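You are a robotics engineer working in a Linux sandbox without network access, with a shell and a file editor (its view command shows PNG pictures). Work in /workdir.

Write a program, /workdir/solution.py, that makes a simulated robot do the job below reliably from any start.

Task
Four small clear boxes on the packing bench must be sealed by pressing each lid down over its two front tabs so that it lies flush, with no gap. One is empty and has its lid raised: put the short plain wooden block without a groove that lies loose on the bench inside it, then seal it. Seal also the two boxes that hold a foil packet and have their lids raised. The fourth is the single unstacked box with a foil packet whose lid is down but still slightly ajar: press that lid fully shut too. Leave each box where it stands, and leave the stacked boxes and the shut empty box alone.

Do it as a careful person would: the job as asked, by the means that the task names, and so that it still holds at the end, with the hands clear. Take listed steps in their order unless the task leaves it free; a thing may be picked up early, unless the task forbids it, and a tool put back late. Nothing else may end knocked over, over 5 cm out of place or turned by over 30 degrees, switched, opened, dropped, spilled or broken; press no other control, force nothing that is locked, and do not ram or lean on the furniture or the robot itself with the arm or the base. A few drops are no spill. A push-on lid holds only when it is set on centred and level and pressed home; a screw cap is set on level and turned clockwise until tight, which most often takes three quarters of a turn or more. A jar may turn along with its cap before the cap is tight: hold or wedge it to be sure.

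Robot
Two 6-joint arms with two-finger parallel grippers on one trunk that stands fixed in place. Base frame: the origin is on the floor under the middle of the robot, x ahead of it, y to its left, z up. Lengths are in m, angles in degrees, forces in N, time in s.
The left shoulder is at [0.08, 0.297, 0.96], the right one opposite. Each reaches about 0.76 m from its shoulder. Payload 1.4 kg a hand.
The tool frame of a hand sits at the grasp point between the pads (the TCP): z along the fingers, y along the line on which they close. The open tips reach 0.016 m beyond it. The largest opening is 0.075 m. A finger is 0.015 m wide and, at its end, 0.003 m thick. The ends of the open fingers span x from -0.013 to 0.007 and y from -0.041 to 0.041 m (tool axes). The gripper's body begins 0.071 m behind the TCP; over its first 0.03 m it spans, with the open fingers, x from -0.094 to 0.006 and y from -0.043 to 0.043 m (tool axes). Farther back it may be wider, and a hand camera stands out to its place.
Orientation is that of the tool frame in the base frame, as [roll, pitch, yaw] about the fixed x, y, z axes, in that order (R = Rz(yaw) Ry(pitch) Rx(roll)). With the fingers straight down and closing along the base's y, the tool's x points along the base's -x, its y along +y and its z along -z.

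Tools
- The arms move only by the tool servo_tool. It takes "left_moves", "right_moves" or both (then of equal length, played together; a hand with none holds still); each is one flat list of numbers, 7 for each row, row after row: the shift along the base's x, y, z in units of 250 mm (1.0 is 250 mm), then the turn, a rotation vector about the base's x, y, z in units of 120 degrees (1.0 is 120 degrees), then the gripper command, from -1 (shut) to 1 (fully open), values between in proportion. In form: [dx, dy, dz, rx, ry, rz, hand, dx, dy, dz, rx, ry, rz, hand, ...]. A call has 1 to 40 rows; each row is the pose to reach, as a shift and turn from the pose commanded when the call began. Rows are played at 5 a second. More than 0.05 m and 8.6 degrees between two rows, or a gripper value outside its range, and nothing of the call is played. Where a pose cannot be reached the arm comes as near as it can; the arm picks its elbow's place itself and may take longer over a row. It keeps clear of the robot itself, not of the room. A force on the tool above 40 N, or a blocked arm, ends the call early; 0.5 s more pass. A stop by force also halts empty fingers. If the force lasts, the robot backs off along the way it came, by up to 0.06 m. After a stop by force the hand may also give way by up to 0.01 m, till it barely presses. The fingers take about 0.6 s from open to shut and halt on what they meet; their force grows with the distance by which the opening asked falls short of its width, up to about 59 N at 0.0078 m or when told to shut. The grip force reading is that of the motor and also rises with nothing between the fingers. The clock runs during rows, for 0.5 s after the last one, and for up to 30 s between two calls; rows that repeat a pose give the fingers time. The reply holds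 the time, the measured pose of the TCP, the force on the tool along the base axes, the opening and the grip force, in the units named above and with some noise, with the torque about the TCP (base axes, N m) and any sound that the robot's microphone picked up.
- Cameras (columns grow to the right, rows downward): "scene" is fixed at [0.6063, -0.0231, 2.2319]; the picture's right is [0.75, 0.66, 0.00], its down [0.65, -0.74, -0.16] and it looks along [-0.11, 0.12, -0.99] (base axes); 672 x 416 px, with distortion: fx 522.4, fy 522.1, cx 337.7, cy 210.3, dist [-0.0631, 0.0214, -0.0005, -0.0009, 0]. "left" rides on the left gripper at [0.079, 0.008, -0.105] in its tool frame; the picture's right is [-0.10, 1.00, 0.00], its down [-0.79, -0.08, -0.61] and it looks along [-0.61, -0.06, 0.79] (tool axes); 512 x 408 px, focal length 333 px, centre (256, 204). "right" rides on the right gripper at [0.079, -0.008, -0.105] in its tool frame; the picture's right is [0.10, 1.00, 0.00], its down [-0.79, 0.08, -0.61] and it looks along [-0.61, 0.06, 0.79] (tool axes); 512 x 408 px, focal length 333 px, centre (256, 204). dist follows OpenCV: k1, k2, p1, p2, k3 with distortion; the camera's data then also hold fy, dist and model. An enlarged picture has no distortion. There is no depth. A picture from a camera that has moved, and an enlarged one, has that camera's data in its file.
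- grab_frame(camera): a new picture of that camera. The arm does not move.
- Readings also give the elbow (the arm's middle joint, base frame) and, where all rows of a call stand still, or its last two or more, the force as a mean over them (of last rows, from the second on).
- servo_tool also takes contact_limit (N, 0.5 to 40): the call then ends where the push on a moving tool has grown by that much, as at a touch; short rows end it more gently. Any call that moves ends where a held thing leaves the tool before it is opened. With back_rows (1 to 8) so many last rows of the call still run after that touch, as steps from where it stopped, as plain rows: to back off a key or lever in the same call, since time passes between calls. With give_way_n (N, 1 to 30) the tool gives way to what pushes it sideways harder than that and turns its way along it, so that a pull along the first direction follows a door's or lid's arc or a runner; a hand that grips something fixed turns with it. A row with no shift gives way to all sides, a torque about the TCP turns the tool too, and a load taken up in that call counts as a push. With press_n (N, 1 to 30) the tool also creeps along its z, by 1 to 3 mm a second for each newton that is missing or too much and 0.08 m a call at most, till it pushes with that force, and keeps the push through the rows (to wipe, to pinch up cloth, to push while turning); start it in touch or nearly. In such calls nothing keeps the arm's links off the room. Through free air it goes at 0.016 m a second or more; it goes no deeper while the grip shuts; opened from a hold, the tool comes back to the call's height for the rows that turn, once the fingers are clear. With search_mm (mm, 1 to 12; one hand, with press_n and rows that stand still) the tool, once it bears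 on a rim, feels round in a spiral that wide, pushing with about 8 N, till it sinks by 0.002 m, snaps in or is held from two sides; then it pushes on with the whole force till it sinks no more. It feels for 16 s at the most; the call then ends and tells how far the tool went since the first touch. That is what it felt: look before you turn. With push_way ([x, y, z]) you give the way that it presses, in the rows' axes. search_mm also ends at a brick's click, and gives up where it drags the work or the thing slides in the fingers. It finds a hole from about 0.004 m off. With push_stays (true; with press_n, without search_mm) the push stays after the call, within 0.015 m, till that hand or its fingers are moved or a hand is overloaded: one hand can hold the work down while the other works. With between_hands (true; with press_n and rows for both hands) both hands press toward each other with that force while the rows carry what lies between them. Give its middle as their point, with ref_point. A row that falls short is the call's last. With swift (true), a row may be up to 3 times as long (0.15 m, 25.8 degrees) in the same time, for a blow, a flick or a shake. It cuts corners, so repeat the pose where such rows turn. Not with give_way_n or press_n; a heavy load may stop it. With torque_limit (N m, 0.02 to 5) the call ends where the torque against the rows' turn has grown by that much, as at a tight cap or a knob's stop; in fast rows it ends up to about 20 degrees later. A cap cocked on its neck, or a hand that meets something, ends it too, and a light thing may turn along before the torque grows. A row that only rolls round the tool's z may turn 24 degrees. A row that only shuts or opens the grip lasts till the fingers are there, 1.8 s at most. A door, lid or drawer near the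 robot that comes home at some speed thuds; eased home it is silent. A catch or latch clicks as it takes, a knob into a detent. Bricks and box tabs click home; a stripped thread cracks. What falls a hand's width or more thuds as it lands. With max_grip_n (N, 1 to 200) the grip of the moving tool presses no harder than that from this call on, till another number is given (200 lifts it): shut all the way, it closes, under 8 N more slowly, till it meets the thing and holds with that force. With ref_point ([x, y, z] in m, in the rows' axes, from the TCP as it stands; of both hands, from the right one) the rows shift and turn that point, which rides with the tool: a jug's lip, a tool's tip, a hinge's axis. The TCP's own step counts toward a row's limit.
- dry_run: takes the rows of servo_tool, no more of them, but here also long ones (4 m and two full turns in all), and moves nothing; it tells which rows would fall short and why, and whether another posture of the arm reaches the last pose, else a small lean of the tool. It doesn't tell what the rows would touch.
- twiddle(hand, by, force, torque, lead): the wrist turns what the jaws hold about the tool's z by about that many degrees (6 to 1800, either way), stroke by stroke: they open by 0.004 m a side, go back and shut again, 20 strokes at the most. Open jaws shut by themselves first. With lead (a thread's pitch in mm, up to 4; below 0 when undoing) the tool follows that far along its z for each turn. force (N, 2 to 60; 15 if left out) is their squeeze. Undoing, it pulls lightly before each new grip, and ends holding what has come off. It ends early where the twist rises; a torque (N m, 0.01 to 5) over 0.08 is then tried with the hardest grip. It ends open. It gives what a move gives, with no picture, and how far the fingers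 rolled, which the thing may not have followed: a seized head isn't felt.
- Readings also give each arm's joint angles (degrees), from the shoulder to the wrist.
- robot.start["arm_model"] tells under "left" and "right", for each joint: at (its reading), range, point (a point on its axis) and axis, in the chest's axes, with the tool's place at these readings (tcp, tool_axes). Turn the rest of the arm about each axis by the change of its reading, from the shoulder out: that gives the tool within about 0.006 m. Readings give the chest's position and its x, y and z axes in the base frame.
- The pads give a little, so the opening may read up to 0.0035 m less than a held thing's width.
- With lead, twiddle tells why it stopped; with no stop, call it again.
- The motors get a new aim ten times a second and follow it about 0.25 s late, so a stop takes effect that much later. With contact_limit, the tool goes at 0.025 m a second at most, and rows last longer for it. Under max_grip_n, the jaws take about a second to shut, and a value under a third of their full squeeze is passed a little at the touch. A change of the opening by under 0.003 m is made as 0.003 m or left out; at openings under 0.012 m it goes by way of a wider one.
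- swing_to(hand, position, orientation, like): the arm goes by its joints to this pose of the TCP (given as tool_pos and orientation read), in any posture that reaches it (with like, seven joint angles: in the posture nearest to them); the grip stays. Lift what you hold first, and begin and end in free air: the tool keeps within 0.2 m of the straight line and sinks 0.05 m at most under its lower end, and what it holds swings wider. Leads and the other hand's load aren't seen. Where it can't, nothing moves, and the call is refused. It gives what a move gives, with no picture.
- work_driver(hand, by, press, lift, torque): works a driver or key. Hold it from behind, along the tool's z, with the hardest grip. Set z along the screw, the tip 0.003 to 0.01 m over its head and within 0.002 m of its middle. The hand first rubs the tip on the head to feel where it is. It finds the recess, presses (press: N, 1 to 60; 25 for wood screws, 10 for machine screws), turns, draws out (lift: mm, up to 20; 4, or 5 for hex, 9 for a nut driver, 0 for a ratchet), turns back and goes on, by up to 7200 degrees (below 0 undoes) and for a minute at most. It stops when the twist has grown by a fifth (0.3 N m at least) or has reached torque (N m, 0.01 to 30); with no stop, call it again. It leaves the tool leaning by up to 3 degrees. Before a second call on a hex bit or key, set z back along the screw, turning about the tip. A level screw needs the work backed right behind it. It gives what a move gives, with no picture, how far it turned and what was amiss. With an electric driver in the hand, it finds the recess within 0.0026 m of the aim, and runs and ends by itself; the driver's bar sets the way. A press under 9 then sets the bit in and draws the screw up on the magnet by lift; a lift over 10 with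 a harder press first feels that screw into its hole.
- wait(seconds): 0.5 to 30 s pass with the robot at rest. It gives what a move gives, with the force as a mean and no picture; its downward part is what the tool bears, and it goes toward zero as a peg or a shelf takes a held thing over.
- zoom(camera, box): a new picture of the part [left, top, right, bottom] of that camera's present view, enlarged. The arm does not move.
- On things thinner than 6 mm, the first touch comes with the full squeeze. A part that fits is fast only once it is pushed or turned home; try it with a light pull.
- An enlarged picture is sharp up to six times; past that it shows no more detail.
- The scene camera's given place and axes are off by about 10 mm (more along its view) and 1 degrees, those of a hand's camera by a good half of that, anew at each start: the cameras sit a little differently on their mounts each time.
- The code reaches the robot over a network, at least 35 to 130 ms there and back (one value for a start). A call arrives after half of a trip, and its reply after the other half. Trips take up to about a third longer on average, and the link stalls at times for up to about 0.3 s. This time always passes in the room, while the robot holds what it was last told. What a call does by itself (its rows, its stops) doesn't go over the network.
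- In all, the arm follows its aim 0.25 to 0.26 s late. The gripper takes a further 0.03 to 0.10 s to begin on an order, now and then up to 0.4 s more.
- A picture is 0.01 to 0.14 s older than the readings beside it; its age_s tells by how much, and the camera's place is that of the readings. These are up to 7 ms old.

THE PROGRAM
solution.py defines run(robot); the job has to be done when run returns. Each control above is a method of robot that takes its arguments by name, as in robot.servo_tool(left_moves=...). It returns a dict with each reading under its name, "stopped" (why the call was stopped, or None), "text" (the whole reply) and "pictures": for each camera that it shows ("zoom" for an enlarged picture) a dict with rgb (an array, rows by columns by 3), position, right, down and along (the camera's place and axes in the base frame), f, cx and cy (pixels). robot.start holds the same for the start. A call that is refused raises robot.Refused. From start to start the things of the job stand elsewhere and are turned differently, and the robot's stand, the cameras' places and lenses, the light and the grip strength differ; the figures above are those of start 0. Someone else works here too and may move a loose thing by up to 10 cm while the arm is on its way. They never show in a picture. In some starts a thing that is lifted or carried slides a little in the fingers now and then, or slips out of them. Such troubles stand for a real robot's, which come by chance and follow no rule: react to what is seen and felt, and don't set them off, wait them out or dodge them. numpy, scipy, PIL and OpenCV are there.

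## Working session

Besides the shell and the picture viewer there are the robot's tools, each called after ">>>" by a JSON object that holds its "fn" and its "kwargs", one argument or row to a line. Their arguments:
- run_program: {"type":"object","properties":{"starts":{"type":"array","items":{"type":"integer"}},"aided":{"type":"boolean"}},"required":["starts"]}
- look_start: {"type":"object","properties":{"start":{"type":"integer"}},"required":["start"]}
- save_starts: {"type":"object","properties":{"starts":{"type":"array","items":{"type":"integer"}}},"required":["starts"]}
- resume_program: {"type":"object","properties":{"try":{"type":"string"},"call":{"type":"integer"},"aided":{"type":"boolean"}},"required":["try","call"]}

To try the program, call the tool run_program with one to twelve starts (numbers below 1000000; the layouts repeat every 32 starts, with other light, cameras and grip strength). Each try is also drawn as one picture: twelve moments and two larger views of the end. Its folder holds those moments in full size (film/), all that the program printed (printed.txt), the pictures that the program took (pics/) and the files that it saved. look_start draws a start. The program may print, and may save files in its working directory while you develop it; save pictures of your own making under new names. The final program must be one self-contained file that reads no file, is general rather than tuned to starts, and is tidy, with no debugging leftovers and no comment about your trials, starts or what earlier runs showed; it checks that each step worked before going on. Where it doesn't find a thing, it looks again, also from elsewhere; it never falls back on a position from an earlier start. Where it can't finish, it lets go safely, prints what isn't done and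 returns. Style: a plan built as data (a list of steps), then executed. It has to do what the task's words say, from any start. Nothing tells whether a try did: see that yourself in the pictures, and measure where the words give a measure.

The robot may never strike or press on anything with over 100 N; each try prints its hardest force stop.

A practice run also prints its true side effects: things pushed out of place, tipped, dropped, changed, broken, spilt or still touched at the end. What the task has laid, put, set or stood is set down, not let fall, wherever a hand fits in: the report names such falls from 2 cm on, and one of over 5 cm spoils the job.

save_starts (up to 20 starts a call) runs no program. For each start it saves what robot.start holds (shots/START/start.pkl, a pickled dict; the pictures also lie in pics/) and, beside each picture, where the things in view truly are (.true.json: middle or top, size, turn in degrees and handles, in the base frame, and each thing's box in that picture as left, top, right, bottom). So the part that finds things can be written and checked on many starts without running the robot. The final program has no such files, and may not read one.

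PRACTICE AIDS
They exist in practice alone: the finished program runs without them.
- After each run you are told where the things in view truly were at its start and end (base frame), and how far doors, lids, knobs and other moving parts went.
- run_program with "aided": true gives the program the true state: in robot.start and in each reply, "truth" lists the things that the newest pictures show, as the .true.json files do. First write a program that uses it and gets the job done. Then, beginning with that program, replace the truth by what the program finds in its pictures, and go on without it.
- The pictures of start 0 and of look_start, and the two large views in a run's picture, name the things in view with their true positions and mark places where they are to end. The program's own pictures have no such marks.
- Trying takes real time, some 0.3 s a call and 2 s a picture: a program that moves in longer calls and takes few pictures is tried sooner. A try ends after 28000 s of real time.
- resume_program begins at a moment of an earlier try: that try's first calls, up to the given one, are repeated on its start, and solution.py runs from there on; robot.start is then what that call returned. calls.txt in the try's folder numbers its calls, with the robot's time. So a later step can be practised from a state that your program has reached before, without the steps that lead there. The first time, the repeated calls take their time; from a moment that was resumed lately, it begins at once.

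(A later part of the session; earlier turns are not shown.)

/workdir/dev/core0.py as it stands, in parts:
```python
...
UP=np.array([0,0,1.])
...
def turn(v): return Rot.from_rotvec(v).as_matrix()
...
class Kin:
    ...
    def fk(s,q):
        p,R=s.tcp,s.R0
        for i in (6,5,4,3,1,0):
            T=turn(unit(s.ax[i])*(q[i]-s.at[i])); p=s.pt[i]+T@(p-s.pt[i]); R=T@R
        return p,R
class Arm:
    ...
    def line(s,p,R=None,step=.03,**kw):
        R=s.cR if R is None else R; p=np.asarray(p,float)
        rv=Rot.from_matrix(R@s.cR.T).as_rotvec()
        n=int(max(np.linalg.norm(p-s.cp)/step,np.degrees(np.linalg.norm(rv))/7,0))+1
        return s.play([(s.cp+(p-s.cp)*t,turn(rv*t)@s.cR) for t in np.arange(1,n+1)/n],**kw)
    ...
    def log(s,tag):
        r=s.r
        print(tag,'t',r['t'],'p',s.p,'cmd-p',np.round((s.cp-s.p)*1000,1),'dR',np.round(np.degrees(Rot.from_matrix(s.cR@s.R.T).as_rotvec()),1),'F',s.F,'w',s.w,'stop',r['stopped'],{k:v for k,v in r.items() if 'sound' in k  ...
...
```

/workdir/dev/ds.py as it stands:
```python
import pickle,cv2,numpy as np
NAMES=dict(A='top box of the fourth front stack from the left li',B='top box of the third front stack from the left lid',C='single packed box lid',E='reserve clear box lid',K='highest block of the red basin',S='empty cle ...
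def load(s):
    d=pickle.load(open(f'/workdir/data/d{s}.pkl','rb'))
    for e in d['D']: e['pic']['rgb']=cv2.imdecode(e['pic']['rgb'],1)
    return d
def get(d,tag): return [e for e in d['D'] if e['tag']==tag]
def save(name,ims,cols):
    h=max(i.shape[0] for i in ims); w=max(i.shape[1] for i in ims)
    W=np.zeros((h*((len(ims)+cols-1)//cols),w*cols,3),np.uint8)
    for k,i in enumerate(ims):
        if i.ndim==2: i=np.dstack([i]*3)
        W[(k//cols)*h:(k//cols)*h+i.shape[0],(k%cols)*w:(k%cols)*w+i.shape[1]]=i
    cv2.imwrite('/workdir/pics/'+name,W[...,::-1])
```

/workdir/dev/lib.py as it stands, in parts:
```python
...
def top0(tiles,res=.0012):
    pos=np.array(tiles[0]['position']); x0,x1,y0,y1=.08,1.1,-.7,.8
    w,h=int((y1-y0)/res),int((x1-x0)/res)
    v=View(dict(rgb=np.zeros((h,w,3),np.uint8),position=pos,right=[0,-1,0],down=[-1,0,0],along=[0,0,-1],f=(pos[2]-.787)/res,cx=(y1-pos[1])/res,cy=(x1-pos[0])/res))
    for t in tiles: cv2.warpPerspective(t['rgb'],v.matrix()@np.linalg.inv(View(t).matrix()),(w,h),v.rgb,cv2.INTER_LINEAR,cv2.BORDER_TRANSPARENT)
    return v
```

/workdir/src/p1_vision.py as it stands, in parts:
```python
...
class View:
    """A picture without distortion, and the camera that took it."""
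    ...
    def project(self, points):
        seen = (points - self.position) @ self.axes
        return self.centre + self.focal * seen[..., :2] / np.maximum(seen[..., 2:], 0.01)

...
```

```bash
cd /workdir/dev && cat > /tmp/a.py <<'E'
import sys; sys.path.insert(0,'/workdir/dev')
from core0 import *
from scipy.optimize import least_squares
out=pickle.load(open('/tmp/kf.pkl','rb'))
def RB(x): return turn(x[3:6]*[1,1,0])@turn(x[3:6]*UP)
for s,L in out.items():
    kin=Kin(L[0]['model']['left'],np.array(L[0]['chest']))
    def res1(e,z):
        dq=np.insert(z[:6],2,0); a=e['arm']; p0,R0=kin.fk(a['q']); p1,R1=kin.fk(a['q']+dq); p1=p1+z[12:15]
        cam=np.array([.079,.008,-.105]); M=turn(z[9:12])
        b=a['R'].T@(e['x'][:3]-a['p']); b=cam+z[6:9]+M@(b-cam)
        return np.r_[(a['p']+p1-p0+R1@R0.T@a['R']@b-e['x0'][:3])*1000,np.degrees(Rot.from_matrix(R1@R0.T@a['R']@M@a['R'].T@RB(e['x'])@RB(e['x0']).T).as_rotvec())],(p1-p0)*1000
    U=[e for e in L if e['tag'][-1]!='C']
    r=least_squares(lambda z:np.r_[np.concatenate([res1(e,z)[0]/[1.5,1.5,1.5,.4,.4,.4] for e in U]),z[:6]/.04,z[6:9]/.004,z[9:12]/.007,z[12:]/.03],np.zeros(15),loss='soft_l1')
    z=r.x; print(s,'dq',np.round(np.degrees(z[:6]),2),'mount',np.round(z[6:9]*1000,1),np.round(np.degrees(z[9:12]),2),'off',z[12:]*1000)
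    print('  err at home',kin.tcp,(kin.fk(kin.at+np.insert(z[:6],2,0))[0]+z[12:]-kin.tcp)*1000,'base',kin.base)
    for e in L:
        a,b=res1(e,z)
        if abs(e['arm']['q'][6])<.7: print('  ',e['tag'].ljust(6),'%.2f'%e['sc'],e['arm']['p'],'res',np.round(a,1),'tcp err',np.round(b))
    print('  rms',np.sqrt(np.mean([res1(e,z)[0]**2 for e in U],0)))
E
python3 /tmp/a.py; cd ..; python3 -c "
import pickle,numpy as np
for s in range(0,32,4):
    st=pickle.load(open(f'shots/{s}/start.pkl','rb')); m=st['arm_model']
    print(s,m['left']['point'][0],m['left']['point'][1],m['right']['point'][0],m['left']['axis'][0],st['left_tool_pos'],st['left_orientation'],st['right_tool_pos'],st['right_orientation'])
print(m['left'])
"
```

```text
35 dq [ 0.44 -0.36  0.56 -2.07  2.41  0.38] mount [-3.4 -0.6  3.5] [-0.59 -0.22 -0.  ] off [-5.3366 -4.8667 -1.1351]
  err at home [0.3055 0.2511 1.0018] [ 1.7386 -1.285  -3.3089] base [0.0599 0.3    0.9191]
   lookA  0.30 [0.3862 0.3393 0.9543] res [-0.1  1.   0.9  0.3  0.5 -0.1] tcp err [ 0. -0. -3.]
   lookA  0.28 [0.3078 0.3321 0.9457] res [-0.   1.  -2.3  0.3 -0.3 -0.2] tcp err [ 0.  1. -1.]
   lookB  0.35 [0.3715 0.1324 0.9521] res [-0.6  0.1  0.8 -0.1  0.8 -0.3] tcp err [ 2. -4. -3.]
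   lookB  0.30 [0.2735 0.1    0.9518] res [-0.5 -1.1  0.4 -0.1  0.4 -0.1] tcp err [ 2. -7. -0.]
   lookB  0.31 [0.3473 0.232  0.9498] res [ 0.9  0.5 -1.1  0.  -0.3  0.4] tcp err [ 1. -1. -4.]
   lookE  0.36 [ 0.3547 -0.0409  0.9359] res [-0.2 -1.7  3.5 -0.7  0.8  0.1] tcp err [ 1. -8. -0.]
   lookC  0.28 [0.6217 0.1987 0.9443] res [ 3.9 -0.4  0.4 -0.8 -0.3 -0.9] tcp err [ 1. -4.  3.]
   zlookC 0.32 [0.6217 0.1987 0.9443] res [ 1.1  0.6  1.8 -0.2  0.5 -0.2] tcp err [ 1. -4.  3.]
  rms [0.4998 1.1091 1.9165 0.4957 0.6094 0.2724]
46 dq [ 0.38 -0.18  4.2   1.54 -0.39  2.72] mount [ 0.3 -0.9 -4.5] [-0.03 -0.91 -0.04] off [26.4323  3.5864  8.9981]
  err at home [0.3173 0.2435 1.0273] [ 4.8743  2.8257 -3.8404] base [0.06   0.3    0.9191]
   lookA  0.21 [0.3513 0.3934 0.9345] res [-0.2  1.5 -0.8 -0.1  0.8 -0. ] tcp err [ 4. -9.  1.]
   lookA  0.24 [0.2799 0.3714 0.9253] res [ 0.6 -0.2  0.  -0.2 -0.4 -0.6] tcp err [  1. -10.  -9.]
   lookB  0.23 [0.3395 0.1743 0.9359] res [-1.  -0.3 -0.6 -0.1  0.8 -0.1] tcp err [1. 9. 1.]
   lookB  0.23 [0.2326 0.1423 0.9415] res [ 0.4 -0.6  1.  -0.3 -0.2 -0.1] tcp err [ 8. 22. -5.]
   lookB  0.24 [0.2957 0.2802 0.9428] res [-0.4  0.4 -1.9 -0.3  0.1  0.3] tcp err [-2. -3. -3.]
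   lookE  0.33 [ 0.3487 -0.0106  0.9302] res [ 1.5 -3.4  4.2 -0.1  1.5 -0.2] tcp err [ 6. 17. -5.]
   lookC  0.23 [0.6162 0.2441 0.9302] res [13.8 -4.3  5.  -0.7 -0.6 -0.3] tcp err [  3.  -1. -17.]
   zlookC 0.27 [0.6162 0.2441 0.9302] res [10.8 -3.8  6.1 -0.5 -0.1 -0.4] tcp err [  3.  -1. -17.]
  rms [1.2519 1.8178 1.6265 0.66   0.5444 0.6925]
54 dq [ 0.45 -0.17  0.27 -0.39  1.05 -1.56] mount [-2.5  6.1 -3.6] [-0.21 -0.24 -0.04] off [ 0.0897 -2.2985 -3.3757]
  err at home [0.2961 0.1564 1.0018] [ 0.8531 -0.4627 -4.1681] base [0.06   0.3001 0.9189]
   lookA  0.34 [0.353  0.2853 0.9559] res [-1.4  1.  -0.2  0.7  0.6  0. ] tcp err [ 1. -0. -4.]
   lookA  0.32 [0.2766 0.2903 0.9441] res [ 0.8  1.  -1.8  0.5 -0.4  0.3] tcp err [ 1.  0. -4.]
   lookB  0.36 [0.3158 0.0799 0.9534] res [-0.8 -0.3  0.3  0.   0.5 -0.3] tcp err [ 2. -1. -4.]
   lookB  0.34 [0.2143 0.0683 0.9602] res [-0.3 -1.3  0.6 -0.8 -0.4 -0.5] tcp err [ 2. -2. -3.]
   lookB  0.28 [0.3144 0.1821 0.9601] res [ 1.6  0.3 -1.1 -0.1  0.3  0.2] tcp err [ 1. -1. -5.]
   lookE  0.41 [ 0.3104 -0.0861  0.9497] res [ 0.4 -1.2  2.4 -0.5  0.5 -0.1] tcp err [ 1. -3. -3.]
   lookC  0.35 [0.6078 0.1436 0.9463] res [ 1.7 -1.8  2.8 -0.1  0.   0.1] tcp err [ 1. -3. -3.]
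   zlookC 0.39 [0.6078 0.1436 0.9463] res [ 0.6 -1.4  3.5  0.   0.4  0.2] tcp err [ 1. -3. -3.]
  rms [0.9014 1.1521 1.6538 0.392  0.4316 0.2001]
0 [0.06, 0.3, -0.0409] [0.0798, 0.2973, 0.0] [0.06, -0.3, -0.0409] [0.0, 0.0, -1.0] [0.2957, 0.2626, 1.0015] [179.8, 0.2, 180.0] [0.2968, -0.4089, 1.0004] [-179.5, 0.0, 179.9]
4 [0.06, 0.3, -0.0409] [0.078, 0.2914, 0.0] [0.06, -0.3, -0.0409] [0.0, 0.0, -1.0] [0.2861, 0.1701, 1.0023] [-179.6, 0.0, 179.9] [0.287, -0.4246, 0.9996] [-179.4, -0.4, -180.0]
8 [0.06, 0.3, -0.0409] [0.0795, 0.2956, 0.0] [0.06, -0.3, -0.0409] [0.0, 0.0, -1.0] [0.319, 0.2326, 1.0021] [179.8, 0.1, -180.0] [0.2833, -0.4288, 0.9994] [-179.5, -0.4, 179.9]
12 [0.06, 0.3, -0.0409] [0.0782, 0.2918, 0.0] [0.06, -0.3, -0.0409] [0.0, 0.0, -1.0] [0.2805, 0.1793, 1.0284] [-179.5, 0.0, 179.8] [0.2657, -0.0566, 1.0025] [179.8, -0.2, -179.8]
16 [0.06, 0.3, -0.0409] [0.0777, 0.2907, 0.0] [0.06, -0.3, -0.0409] [0.0, 0.0, -1.0] [0.2941, 0.1544, 1.0024] [-179.7, -0.2, 179.7] [0.2624, -0.0776, 1.002] [-179.9, 0.3, -179.9]
20 [0.06, 0.3, -0.0409] [0.0795, 0.3043, 0.0] [0.06, -0.3, -0.0409] [0.0, 0.0, -1.0] [0.3224, 0.3684, 1.0024] [179.7, 0.1, 179.5] [0.3943, -0.3027, 0.8843] [-179.6, -0.7, -180.0]
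24 [0.06, 0.3, -0.0409] [0.078, 0.2914, 0.0] [0.06, -0.3, -0.0409] [0.0, 0.0, -1.0] [0.2871, 0.1717, 1.0015] [179.8, 0.1, 179.9] [0.2631, -0.0736, 1.0025] [179.6, 0.4, -179.9]
28 [0.06, 0.3, -0.0409] [0.0779, 0.291, 0.0] [0.06, -0.3, -0.0409] [0.0, 0.0, -1.0] [0.2951, 0.1578, 1.0302] [-179.1, 0.6, 180.0] [0.3034, -0.1356, 1.0023] [179.5, -0.1, -179.8]
{'at': [26.69, 9.16, 0.0, 83.1, 86.81, 89.51, 26.7], 'range': [[-148.0, 173.0], [-88.0, 118.0], [0.0, 0.0], [2.0, 175.0], [-88.0, 88.0], [2.0, 178.0], [-118.0, 118.0]], 'point': [[0.06, 0.3, -0.0409], [0.0779, 0.291, 0.0], [0.0779, 0.291, 0.0], [0.1154, 0.2721, 0.2606], [0.3362, 0.1611, 0.3109], [0.3726, 0.1428, 0.2376], [0.3377, 0.16, 0.2016]], 'axis': [[0.0, 0.0, -1.0], [0.4492, 0.8934, 0.0], [0.0, 0.0, 0.0], [0.4492, 0.8934, 0.0], [0.4492, 0.8934, 0.0], [0.8933, -0.4492, 0.0163], [-0.0108, 0.0149, 0.9998]], 'slides': [False, False, False, False, False, False, False], 'tcp': [0.2951, 0.1581, 0.0702], 'tool_axes': [[-0.9999, -0.0002, -0.0108], [0.0, 0.9999, -0.0149], [0.0108, -0.0149, -0.9998]]}
```

```bash
cd /workdir/dev && cat > /tmp/a.py <<'E'
import sys; sys.path.insert(0,'/workdir/dev')
from core0 import *
from scipy.optimize import least_squares
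out=pickle.load(open('/tmp/kf.pkl','rb'))
def RB(x): return turn(x[3:6]*[1,1,0])@turn(x[3:6]*UP)
for mode in ('plain','gain','sag'):
  for s,L in out.items():
    kin=Kin(L[0]['model']['left'],np.array(L[0]['chest']))
    def grav(q):
        a1=q[1]-kin.q0[1]; a2=a1+q[3]-kin.q0[3]; a3=a2+q[4]-kin.q0[4]
        t3=.8*np.sin(a3); t2=t3+4*np.sin(a2); t1=t2+7*np.sin(a1); return np.array([0,t1/12,t2/5,t3,0,0])
    def res1(e,z):
        a=e['arm']; ex=0 if mode=='plain' else z[15:]*(np.delete(a['q']-kin.at,2) if mode=='gain' else grav(a['q']))
        dq=np.insert(z[:6]+ex,2,0); p0,R0=kin.fk(a['q']); p1,R1=kin.fk(a['q']+dq); p1=p1+z[12:15]
        cam=np.array([.079,.008,-.105]); M=turn(z[9:12])
        b=a['R'].T@(e['x'][:3]-a['p']); b=cam+z[6:9]+M@(b-cam)
        return np.r_[(a['p']+p1-p0+R1@R0.T@a['R']@b-e['x0'][:3])*1000,np.degrees(Rot.from_matrix(R1@R0.T@a['R']@M@a['R'].T@RB(e['x'])@RB(e['x0']).T).as_rotvec())],(p1-p0)*1000
    U=[e for e in L if e['tag'][-1]!='C' or e['sc']>.22]
    r=least_squares(lambda z:np.r_[np.concatenate([res1(e,z)[0]/[1.5,1.5,1.5,.4,.4,.4] for e in U]),z[:6]/.04,z[6:9]/.004,z[9:12]/.007,z[12:15]/.03,z[15:]/.03],np.zeros(21),loss='soft_l1')
    z=r.x; print(mode,s,'cost %.1f'%r.cost,'dq',np.round(np.degrees(z[:6]),2),'mount',np.round(z[6:9]*1000,1),np.round(np.degrees(z[9:12]),2),'off',np.round(z[12:15]*1000),'ex',np.round(np.degrees(z[15:]),1))
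    print('  err at home',np.round((kin.fk(kin.at+np.insert(z[:6],2,0))[0]+z[12:15]-kin.tcp)*1000,1),'  rms',np.round(np.sqrt(np.mean([res1(e,z)[0]**2 for e in U],0)),2))
E
python3 /tmp/a.py
```

```text
plain 35 cost 58.9 dq [ 0.52 -0.17  0.15 -1.74  2.49  0.4 ] mount [-3.8 -0.4  1.4] [-0.55 -0.16 -0.01] off [-5. -5. -4.] ex [0. 0. 0. 0. 0. 0.]
  err at home [ 2.1 -1.6 -5.2]   rms [0.83 1.16 1.62 0.44 0.67 0.39]
plain 46 cost 73.5 dq [ 0.07  0.15  3.17  2.51 -0.41  2.44] mount [ 0.9 -1.3 -6.2] [-0.15 -0.97 -0.02] off [26.  3.  4.] ex [0. 0. 0. 0. 0. 0.]
  err at home [ 4.4  3.3 -5.5]   rms [3.53 1.7  1.61 0.67 0.67 0.68]
plain 54 cost 44.8 dq [ 0.35  0.29 -0.04 -0.38  1.04 -1.7 ] mount [-2.4  6.6 -4.6] [-0.11 -0.24 -0.04] off [-1. -2. -4.] ex [0. 0. 0. 0. 0. 0.]
  err at home [ 1.5 -0.8 -5.3]   rms [0.89 1.24 1.19 0.35 0.53 0.27]
gain 35 cost 44.8 dq [ 0.58 -0.5  -0.34 -1.47  2.49  0.39] mount [-4.5 -0.6  0.9] [-0.6   0.01 -0.  ] off [-8. -4. -7.] ex [-0.5  0.7  0.2 -0.   0.5 -0. ]
  err at home [ 0.2 -1.2 -5.1]   rms [0.62 0.56 1.07 0.51 0.55 0.38]
gain 46 cost 49.7 dq [ 0.06 -0.69  3.62  2.21 -0.35  2.42] mount [ 0.3 -1.2 -5.3] [-0.06 -0.95 -0.03] off [26.  2.  2.] ex [-0.2 -0.4 -1.1 -1.8 -0.  -0. ]
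  err at home [ 3.1  3.2 -6.4]   rms [1.42 0.85 1.36 0.62 0.54 0.7 ]
gain 54 cost 33.2 dq [ 0.34 -0.37 -1.38  0.99  1.02 -1.71] mount [-2.9  6.5 -2.1] [-0.14 -0.15 -0.04] off [-2. -2. -9.] ex [-0.3  1.   0.5 -0.4 -0.2  0. ]
  err at home [-0.7  0.4 -1.9]   rms [0.78 0.9  0.77 0.38 0.43 0.25]
sag 35 cost 51.0 dq [ 0.52 -1.73  1.67 -2.2   2.48  0.4 ] mount [-4.3 -0.5  2.4] [-0.59 -0.05 -0.01] off [-4. -5. -4.] ex [-0.   1.2 -0.7  0.5  0.   0. ]
  err at home [-1.9 -1.  -4.5]   rms [0.66 0.72 1.38 0.52 0.6  0.38]
sag 46 cost 54.8 dq [ 0.04 -1.68  2.37  3.7  -0.38  2.42] mount [ 0.5 -1.2 -4.7] [-0.07 -0.94 -0.02] off [26.  2. -1.] ex [0.  1.5 0.4 1.7 0.  0. ]
  err at home [ 0.9  3.9 -0.2]   rms [1.93 0.98 1.38 0.62 0.58 0.67]
sag 54 cost 36.6 dq [ 0.37 -0.92  0.58 -0.9   1.03 -1.68] mount [-2.8  6.7 -2.8] [-0.12 -0.17 -0.04] off [-0. -3. -2.] ex [-0.   1.   0.4  0.5  0.   0. ]
  err at home [ 1.2 -0.6 -0.5]   rms [0.87 0.95 0.93 0.37 0.47 0.26]
```

```bash
cd /workdir
cd dev; cat > /tmp/a.py <<'E'
import sys,time; sys.path.insert(0,'/workdir/dev')
from lib import *
print({(c,'dist' in p,p['rgb'].shape,round(p['f'])) for s in range(32) for c,p in pickle.load(open(f'/workdir/shots/{s}/start.pkl','rb'))['pictures'].items() if c!='scene'})
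print(sorted((round(st[k+'_tool_pos'][2],3),s,k,st[k+'_orientation']) for s in range(32) for st in [pickle.load(open(f'/workdir/shots/{s}/start.pkl','rb'))] for k in ('left','right'))[:8])
P={s:np.array(get(load(s),'tile')[0]['pic']['position']) for s in (15,21)}
for xa,xb in ((.1535,.1205),(.128,.083)):
    ka=(P[15][0]-xa)/(P[15][2]-.787); kb=(P[21][0]-xb)/(P[21][2]-.787); h=(xa-xb)/(kb-ka); print('plate edge',xa+ka*h,.787+h,ka,kb)
for s in (0,3,9,15,21,22):
    d=load(s); t=d['TT'][NAMES['K']]
    for v in (top0([e['pic'] for e in get(d,'tile')]),View(get(d,'lookK')[0]['pic'])):
        c=v.colour; m=((c[...,1]-c[...,2]>.15)&(c[...,0]-c[...,1]<.35)).astype(np.uint8); n,lab,st,ce=cv2.connectedComponentsWithStats(m)
        u=v.project(np.array(t['centre'])); k=min((k for k in range(1,n) if st[k,4]>500),key=lambda k:np.linalg.norm(ce[k]-u))
        x=c[cv2.erode((lab==k).astype(np.uint8),None,iterations=2)>0]
        print(s,st[k,4],'g-b',np.percentile(x[:,1]-x[:,2],[2,50,98]),'r-g',np.percentile(x[:,0]-x[:,1],[2,50,98]),'g',np.percentile(x[:,1],[2,50,98]))
E
python3 /tmp/a.py
```

```text
{('right', False, (408, 512, 3), 333), ('left', False, (408, 512, 3), 333)}
[(0.884, 1, 'right', [179.9, 0.1, -179.9]), (0.884, 20, 'right', [-179.6, -0.7, -180.0]), (0.999, 8, 'right', [-179.5, -0.4, 179.9]), (0.999, 13, 'right', [-179.2, 0.0, 179.8]), (0.999, 26, 'right', [-179.5, -0.2, 179.7]), (1.0, 0, 'right', [-179.5, 0.0, 179.9]), (1.0, 2, 'right', [-179.3, -0.2, 179.8]), (1.0, 4, 'right', [-179.4, -0.4, -180.0])]
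plate edge 0.2281092176302849 0.967349394025319 0.4136926438455937 0.5966708023159636
plate edge 0.22703010164739407 1.0136611036663838 0.43690823015294983 0.6354425144747726
0 2008 g-b [0.442 0.489 0.531] r-g [0.094 0.11  0.129] g [0.002 0.148 0.179]
0 4291 g-b [0.44  0.482 0.581] r-g [0.125 0.138 0.179] g [-0.613  0.047  0.108]
3 2115 g-b [0.458 0.512 0.569] r-g [0.125 0.138 0.159] g [-0.32   0.015  0.058]
3 3869 g-b [0.386 0.488 0.559] r-g [0.096 0.137 0.159] g [-0.144  0.123  0.188]
9 2536 g-b [0.413 0.461 0.556] r-g [0.057 0.077 0.159] g [-0.181  0.109  0.139]
9 4096 g-b [0.451 0.508 0.559] r-g [0.125 0.141 0.16 ] g [-0.105  0.089  0.155]
15 2027 g-b [0.404 0.44  0.484] r-g [0.073 0.089 0.106] g [0.07  0.177 0.207]
15 4000 g-b [0.392 0.459 0.533] r-g [0.127 0.142 0.163] g [-0.75   0.047  0.114]
21 2050 g-b [0.433 0.515 0.555] r-g [0.124 0.141 0.153] g [-0.145  0.055  0.115]
21 3510 g-b [0.432 0.492 0.527] r-g [0.128 0.14  0.152] g [-0.148  0.009  0.054]
22 2260 g-b [0.492 0.536 0.577] r-g [0.13  0.143 0.156] g [-0.168  0.058  0.107]
22 3539 g-b [0.431 0.511 0.541] r-g [0.128 0.143 0.153] g [-0.124  0.123  0.164]
```

```bash
cd /workdir/dev; cat > /tmp/a.py <<'E'
import sys,time; sys.path.insert(0,'/workdir/dev')
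from lib import *
S=[pickle.load(open(f'/workdir/shots/{s}/start.pkl','rb'))['pictures']['scene'] for s in range(32)]
def samp(p,P):
    v=View(p); d=(P-v.position)@v.axes; u=cv2.projectPoints(d.reshape(-1,3),np.zeros(3),np.zeros(3),np.array([[p['f'],0,p['cx']-.5],[0,p.get('fy',p['f']),p['cy']-.5],[0,0,1]]),np.array(p.get('dist',[0]*5),float))[0].reshape(P.shape[:2]+(2,)).astype(np.float32)
    return cv2.remap(np.log(p['rgb'].astype(np.float32)+10),u,None,cv2.INTER_LINEAR,borderValue=(np.nan,)*3)
ims=[]
xs=np.arange(.3,-.15,-.002); ys=np.arange(.55,-.55,-.002)
for z in (.84,.87,.89,.91):
    P=np.stack(np.broadcast_arrays(xs[:,None],ys[None],z),-1)
    m=np.nanmedian([samp(p,P) for p in S],0); im=np.clip((m-3.3)*230,0,255).astype(np.uint8)
    for x in (.1,.15,.2): cv2.line(im,(0,int((.3-x)/.002)),(30,int((.3-x)/.002)),(255,0,0))
    ims.append(cv2.resize(im,None,fx=1.5,fy=1.5))
# x-z slice of mean |d/dx|
xs=np.arange(-.2,.3,.001); zs=np.arange(1.0,.75,-.001); acc=[]
for p in S:
    g=np.nanmean([samp(p,np.stack(np.broadcast_arrays(xs[None],y,zs[:,None]),-1)) for y in np.arange(-.2,.2,.04)],0)
    acc.append(np.clip(np.abs(np.gradient(g,axis=1)).sum(2),0,.05))
im=np.dstack([np.clip(np.nanmean(acc,0)*7000,0,255).astype(np.uint8)]*3).copy()
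for x in (0,.1,.2): cv2.line(im,(int((x+.2)*1000),0),(int((x+.2)*1000),15),(255,0,0))
for z in (.8,.85,.9,.95): cv2.line(im,(0,int((1-z)*1000)),(15,int((1-z)*1000)),(255,0,0))
ims.append(cv2.resize(im,None,fx=1.5,fy=1.5))
save('m0.png',ims,2)
E
python3 /tmp/a.py 2>/dev/null
```

```text
(no output)
```

View /workdir/pics/m0.png

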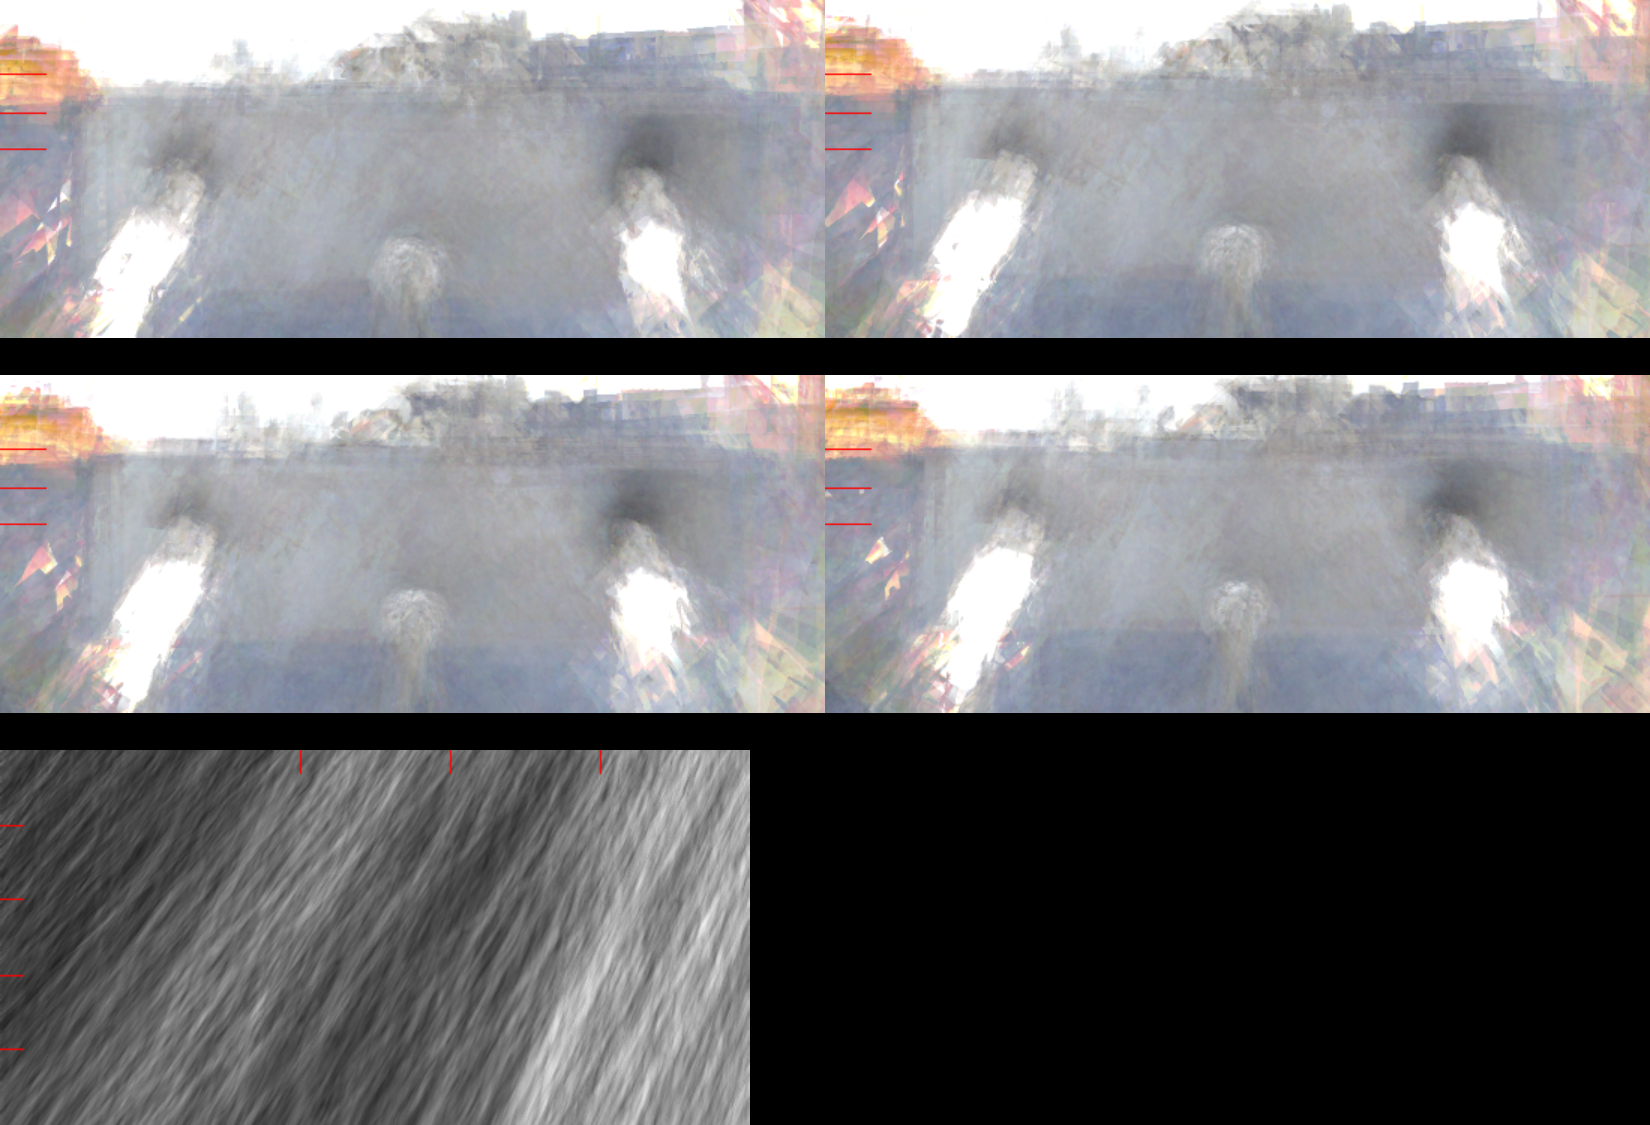

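```bash
cd /workdir/dev; cat > /tmp/a.py <<'E'
import sys,time; sys.path.insert(0,'/workdir/dev')
from lib import *
ims=[]
for s,tag in ((22,'lookK'),(9,'lookK'),(3,'lookK'),(21,'lookK'),(22,'zoomK'),(3,'zoomK')):
    d=load(s); v=View(get(d,tag)[0]['pic']); im=((v.rgb/255)**.55*255).astype(np.uint8)
    for z,c in ((.9,(255,0,0)),(.84,(0,255,0))):
        for y in np.arange(-.42,.42,.004):
            cv2.circle(im,tuple(np.clip(v.project(np.array([.17,y,z])),-9,999).astype(int).tolist()),1,c,-1)
    cv2.circle(im,tuple(v.project(np.array(d['TT'][NAMES['K']]['centre'])).astype(int).tolist()),3,(0,0,255),-1)
    ims.append(im)
save('m0.png',ims,3)
E
python3 /tmp/a.py
```

```text
(no output)
```

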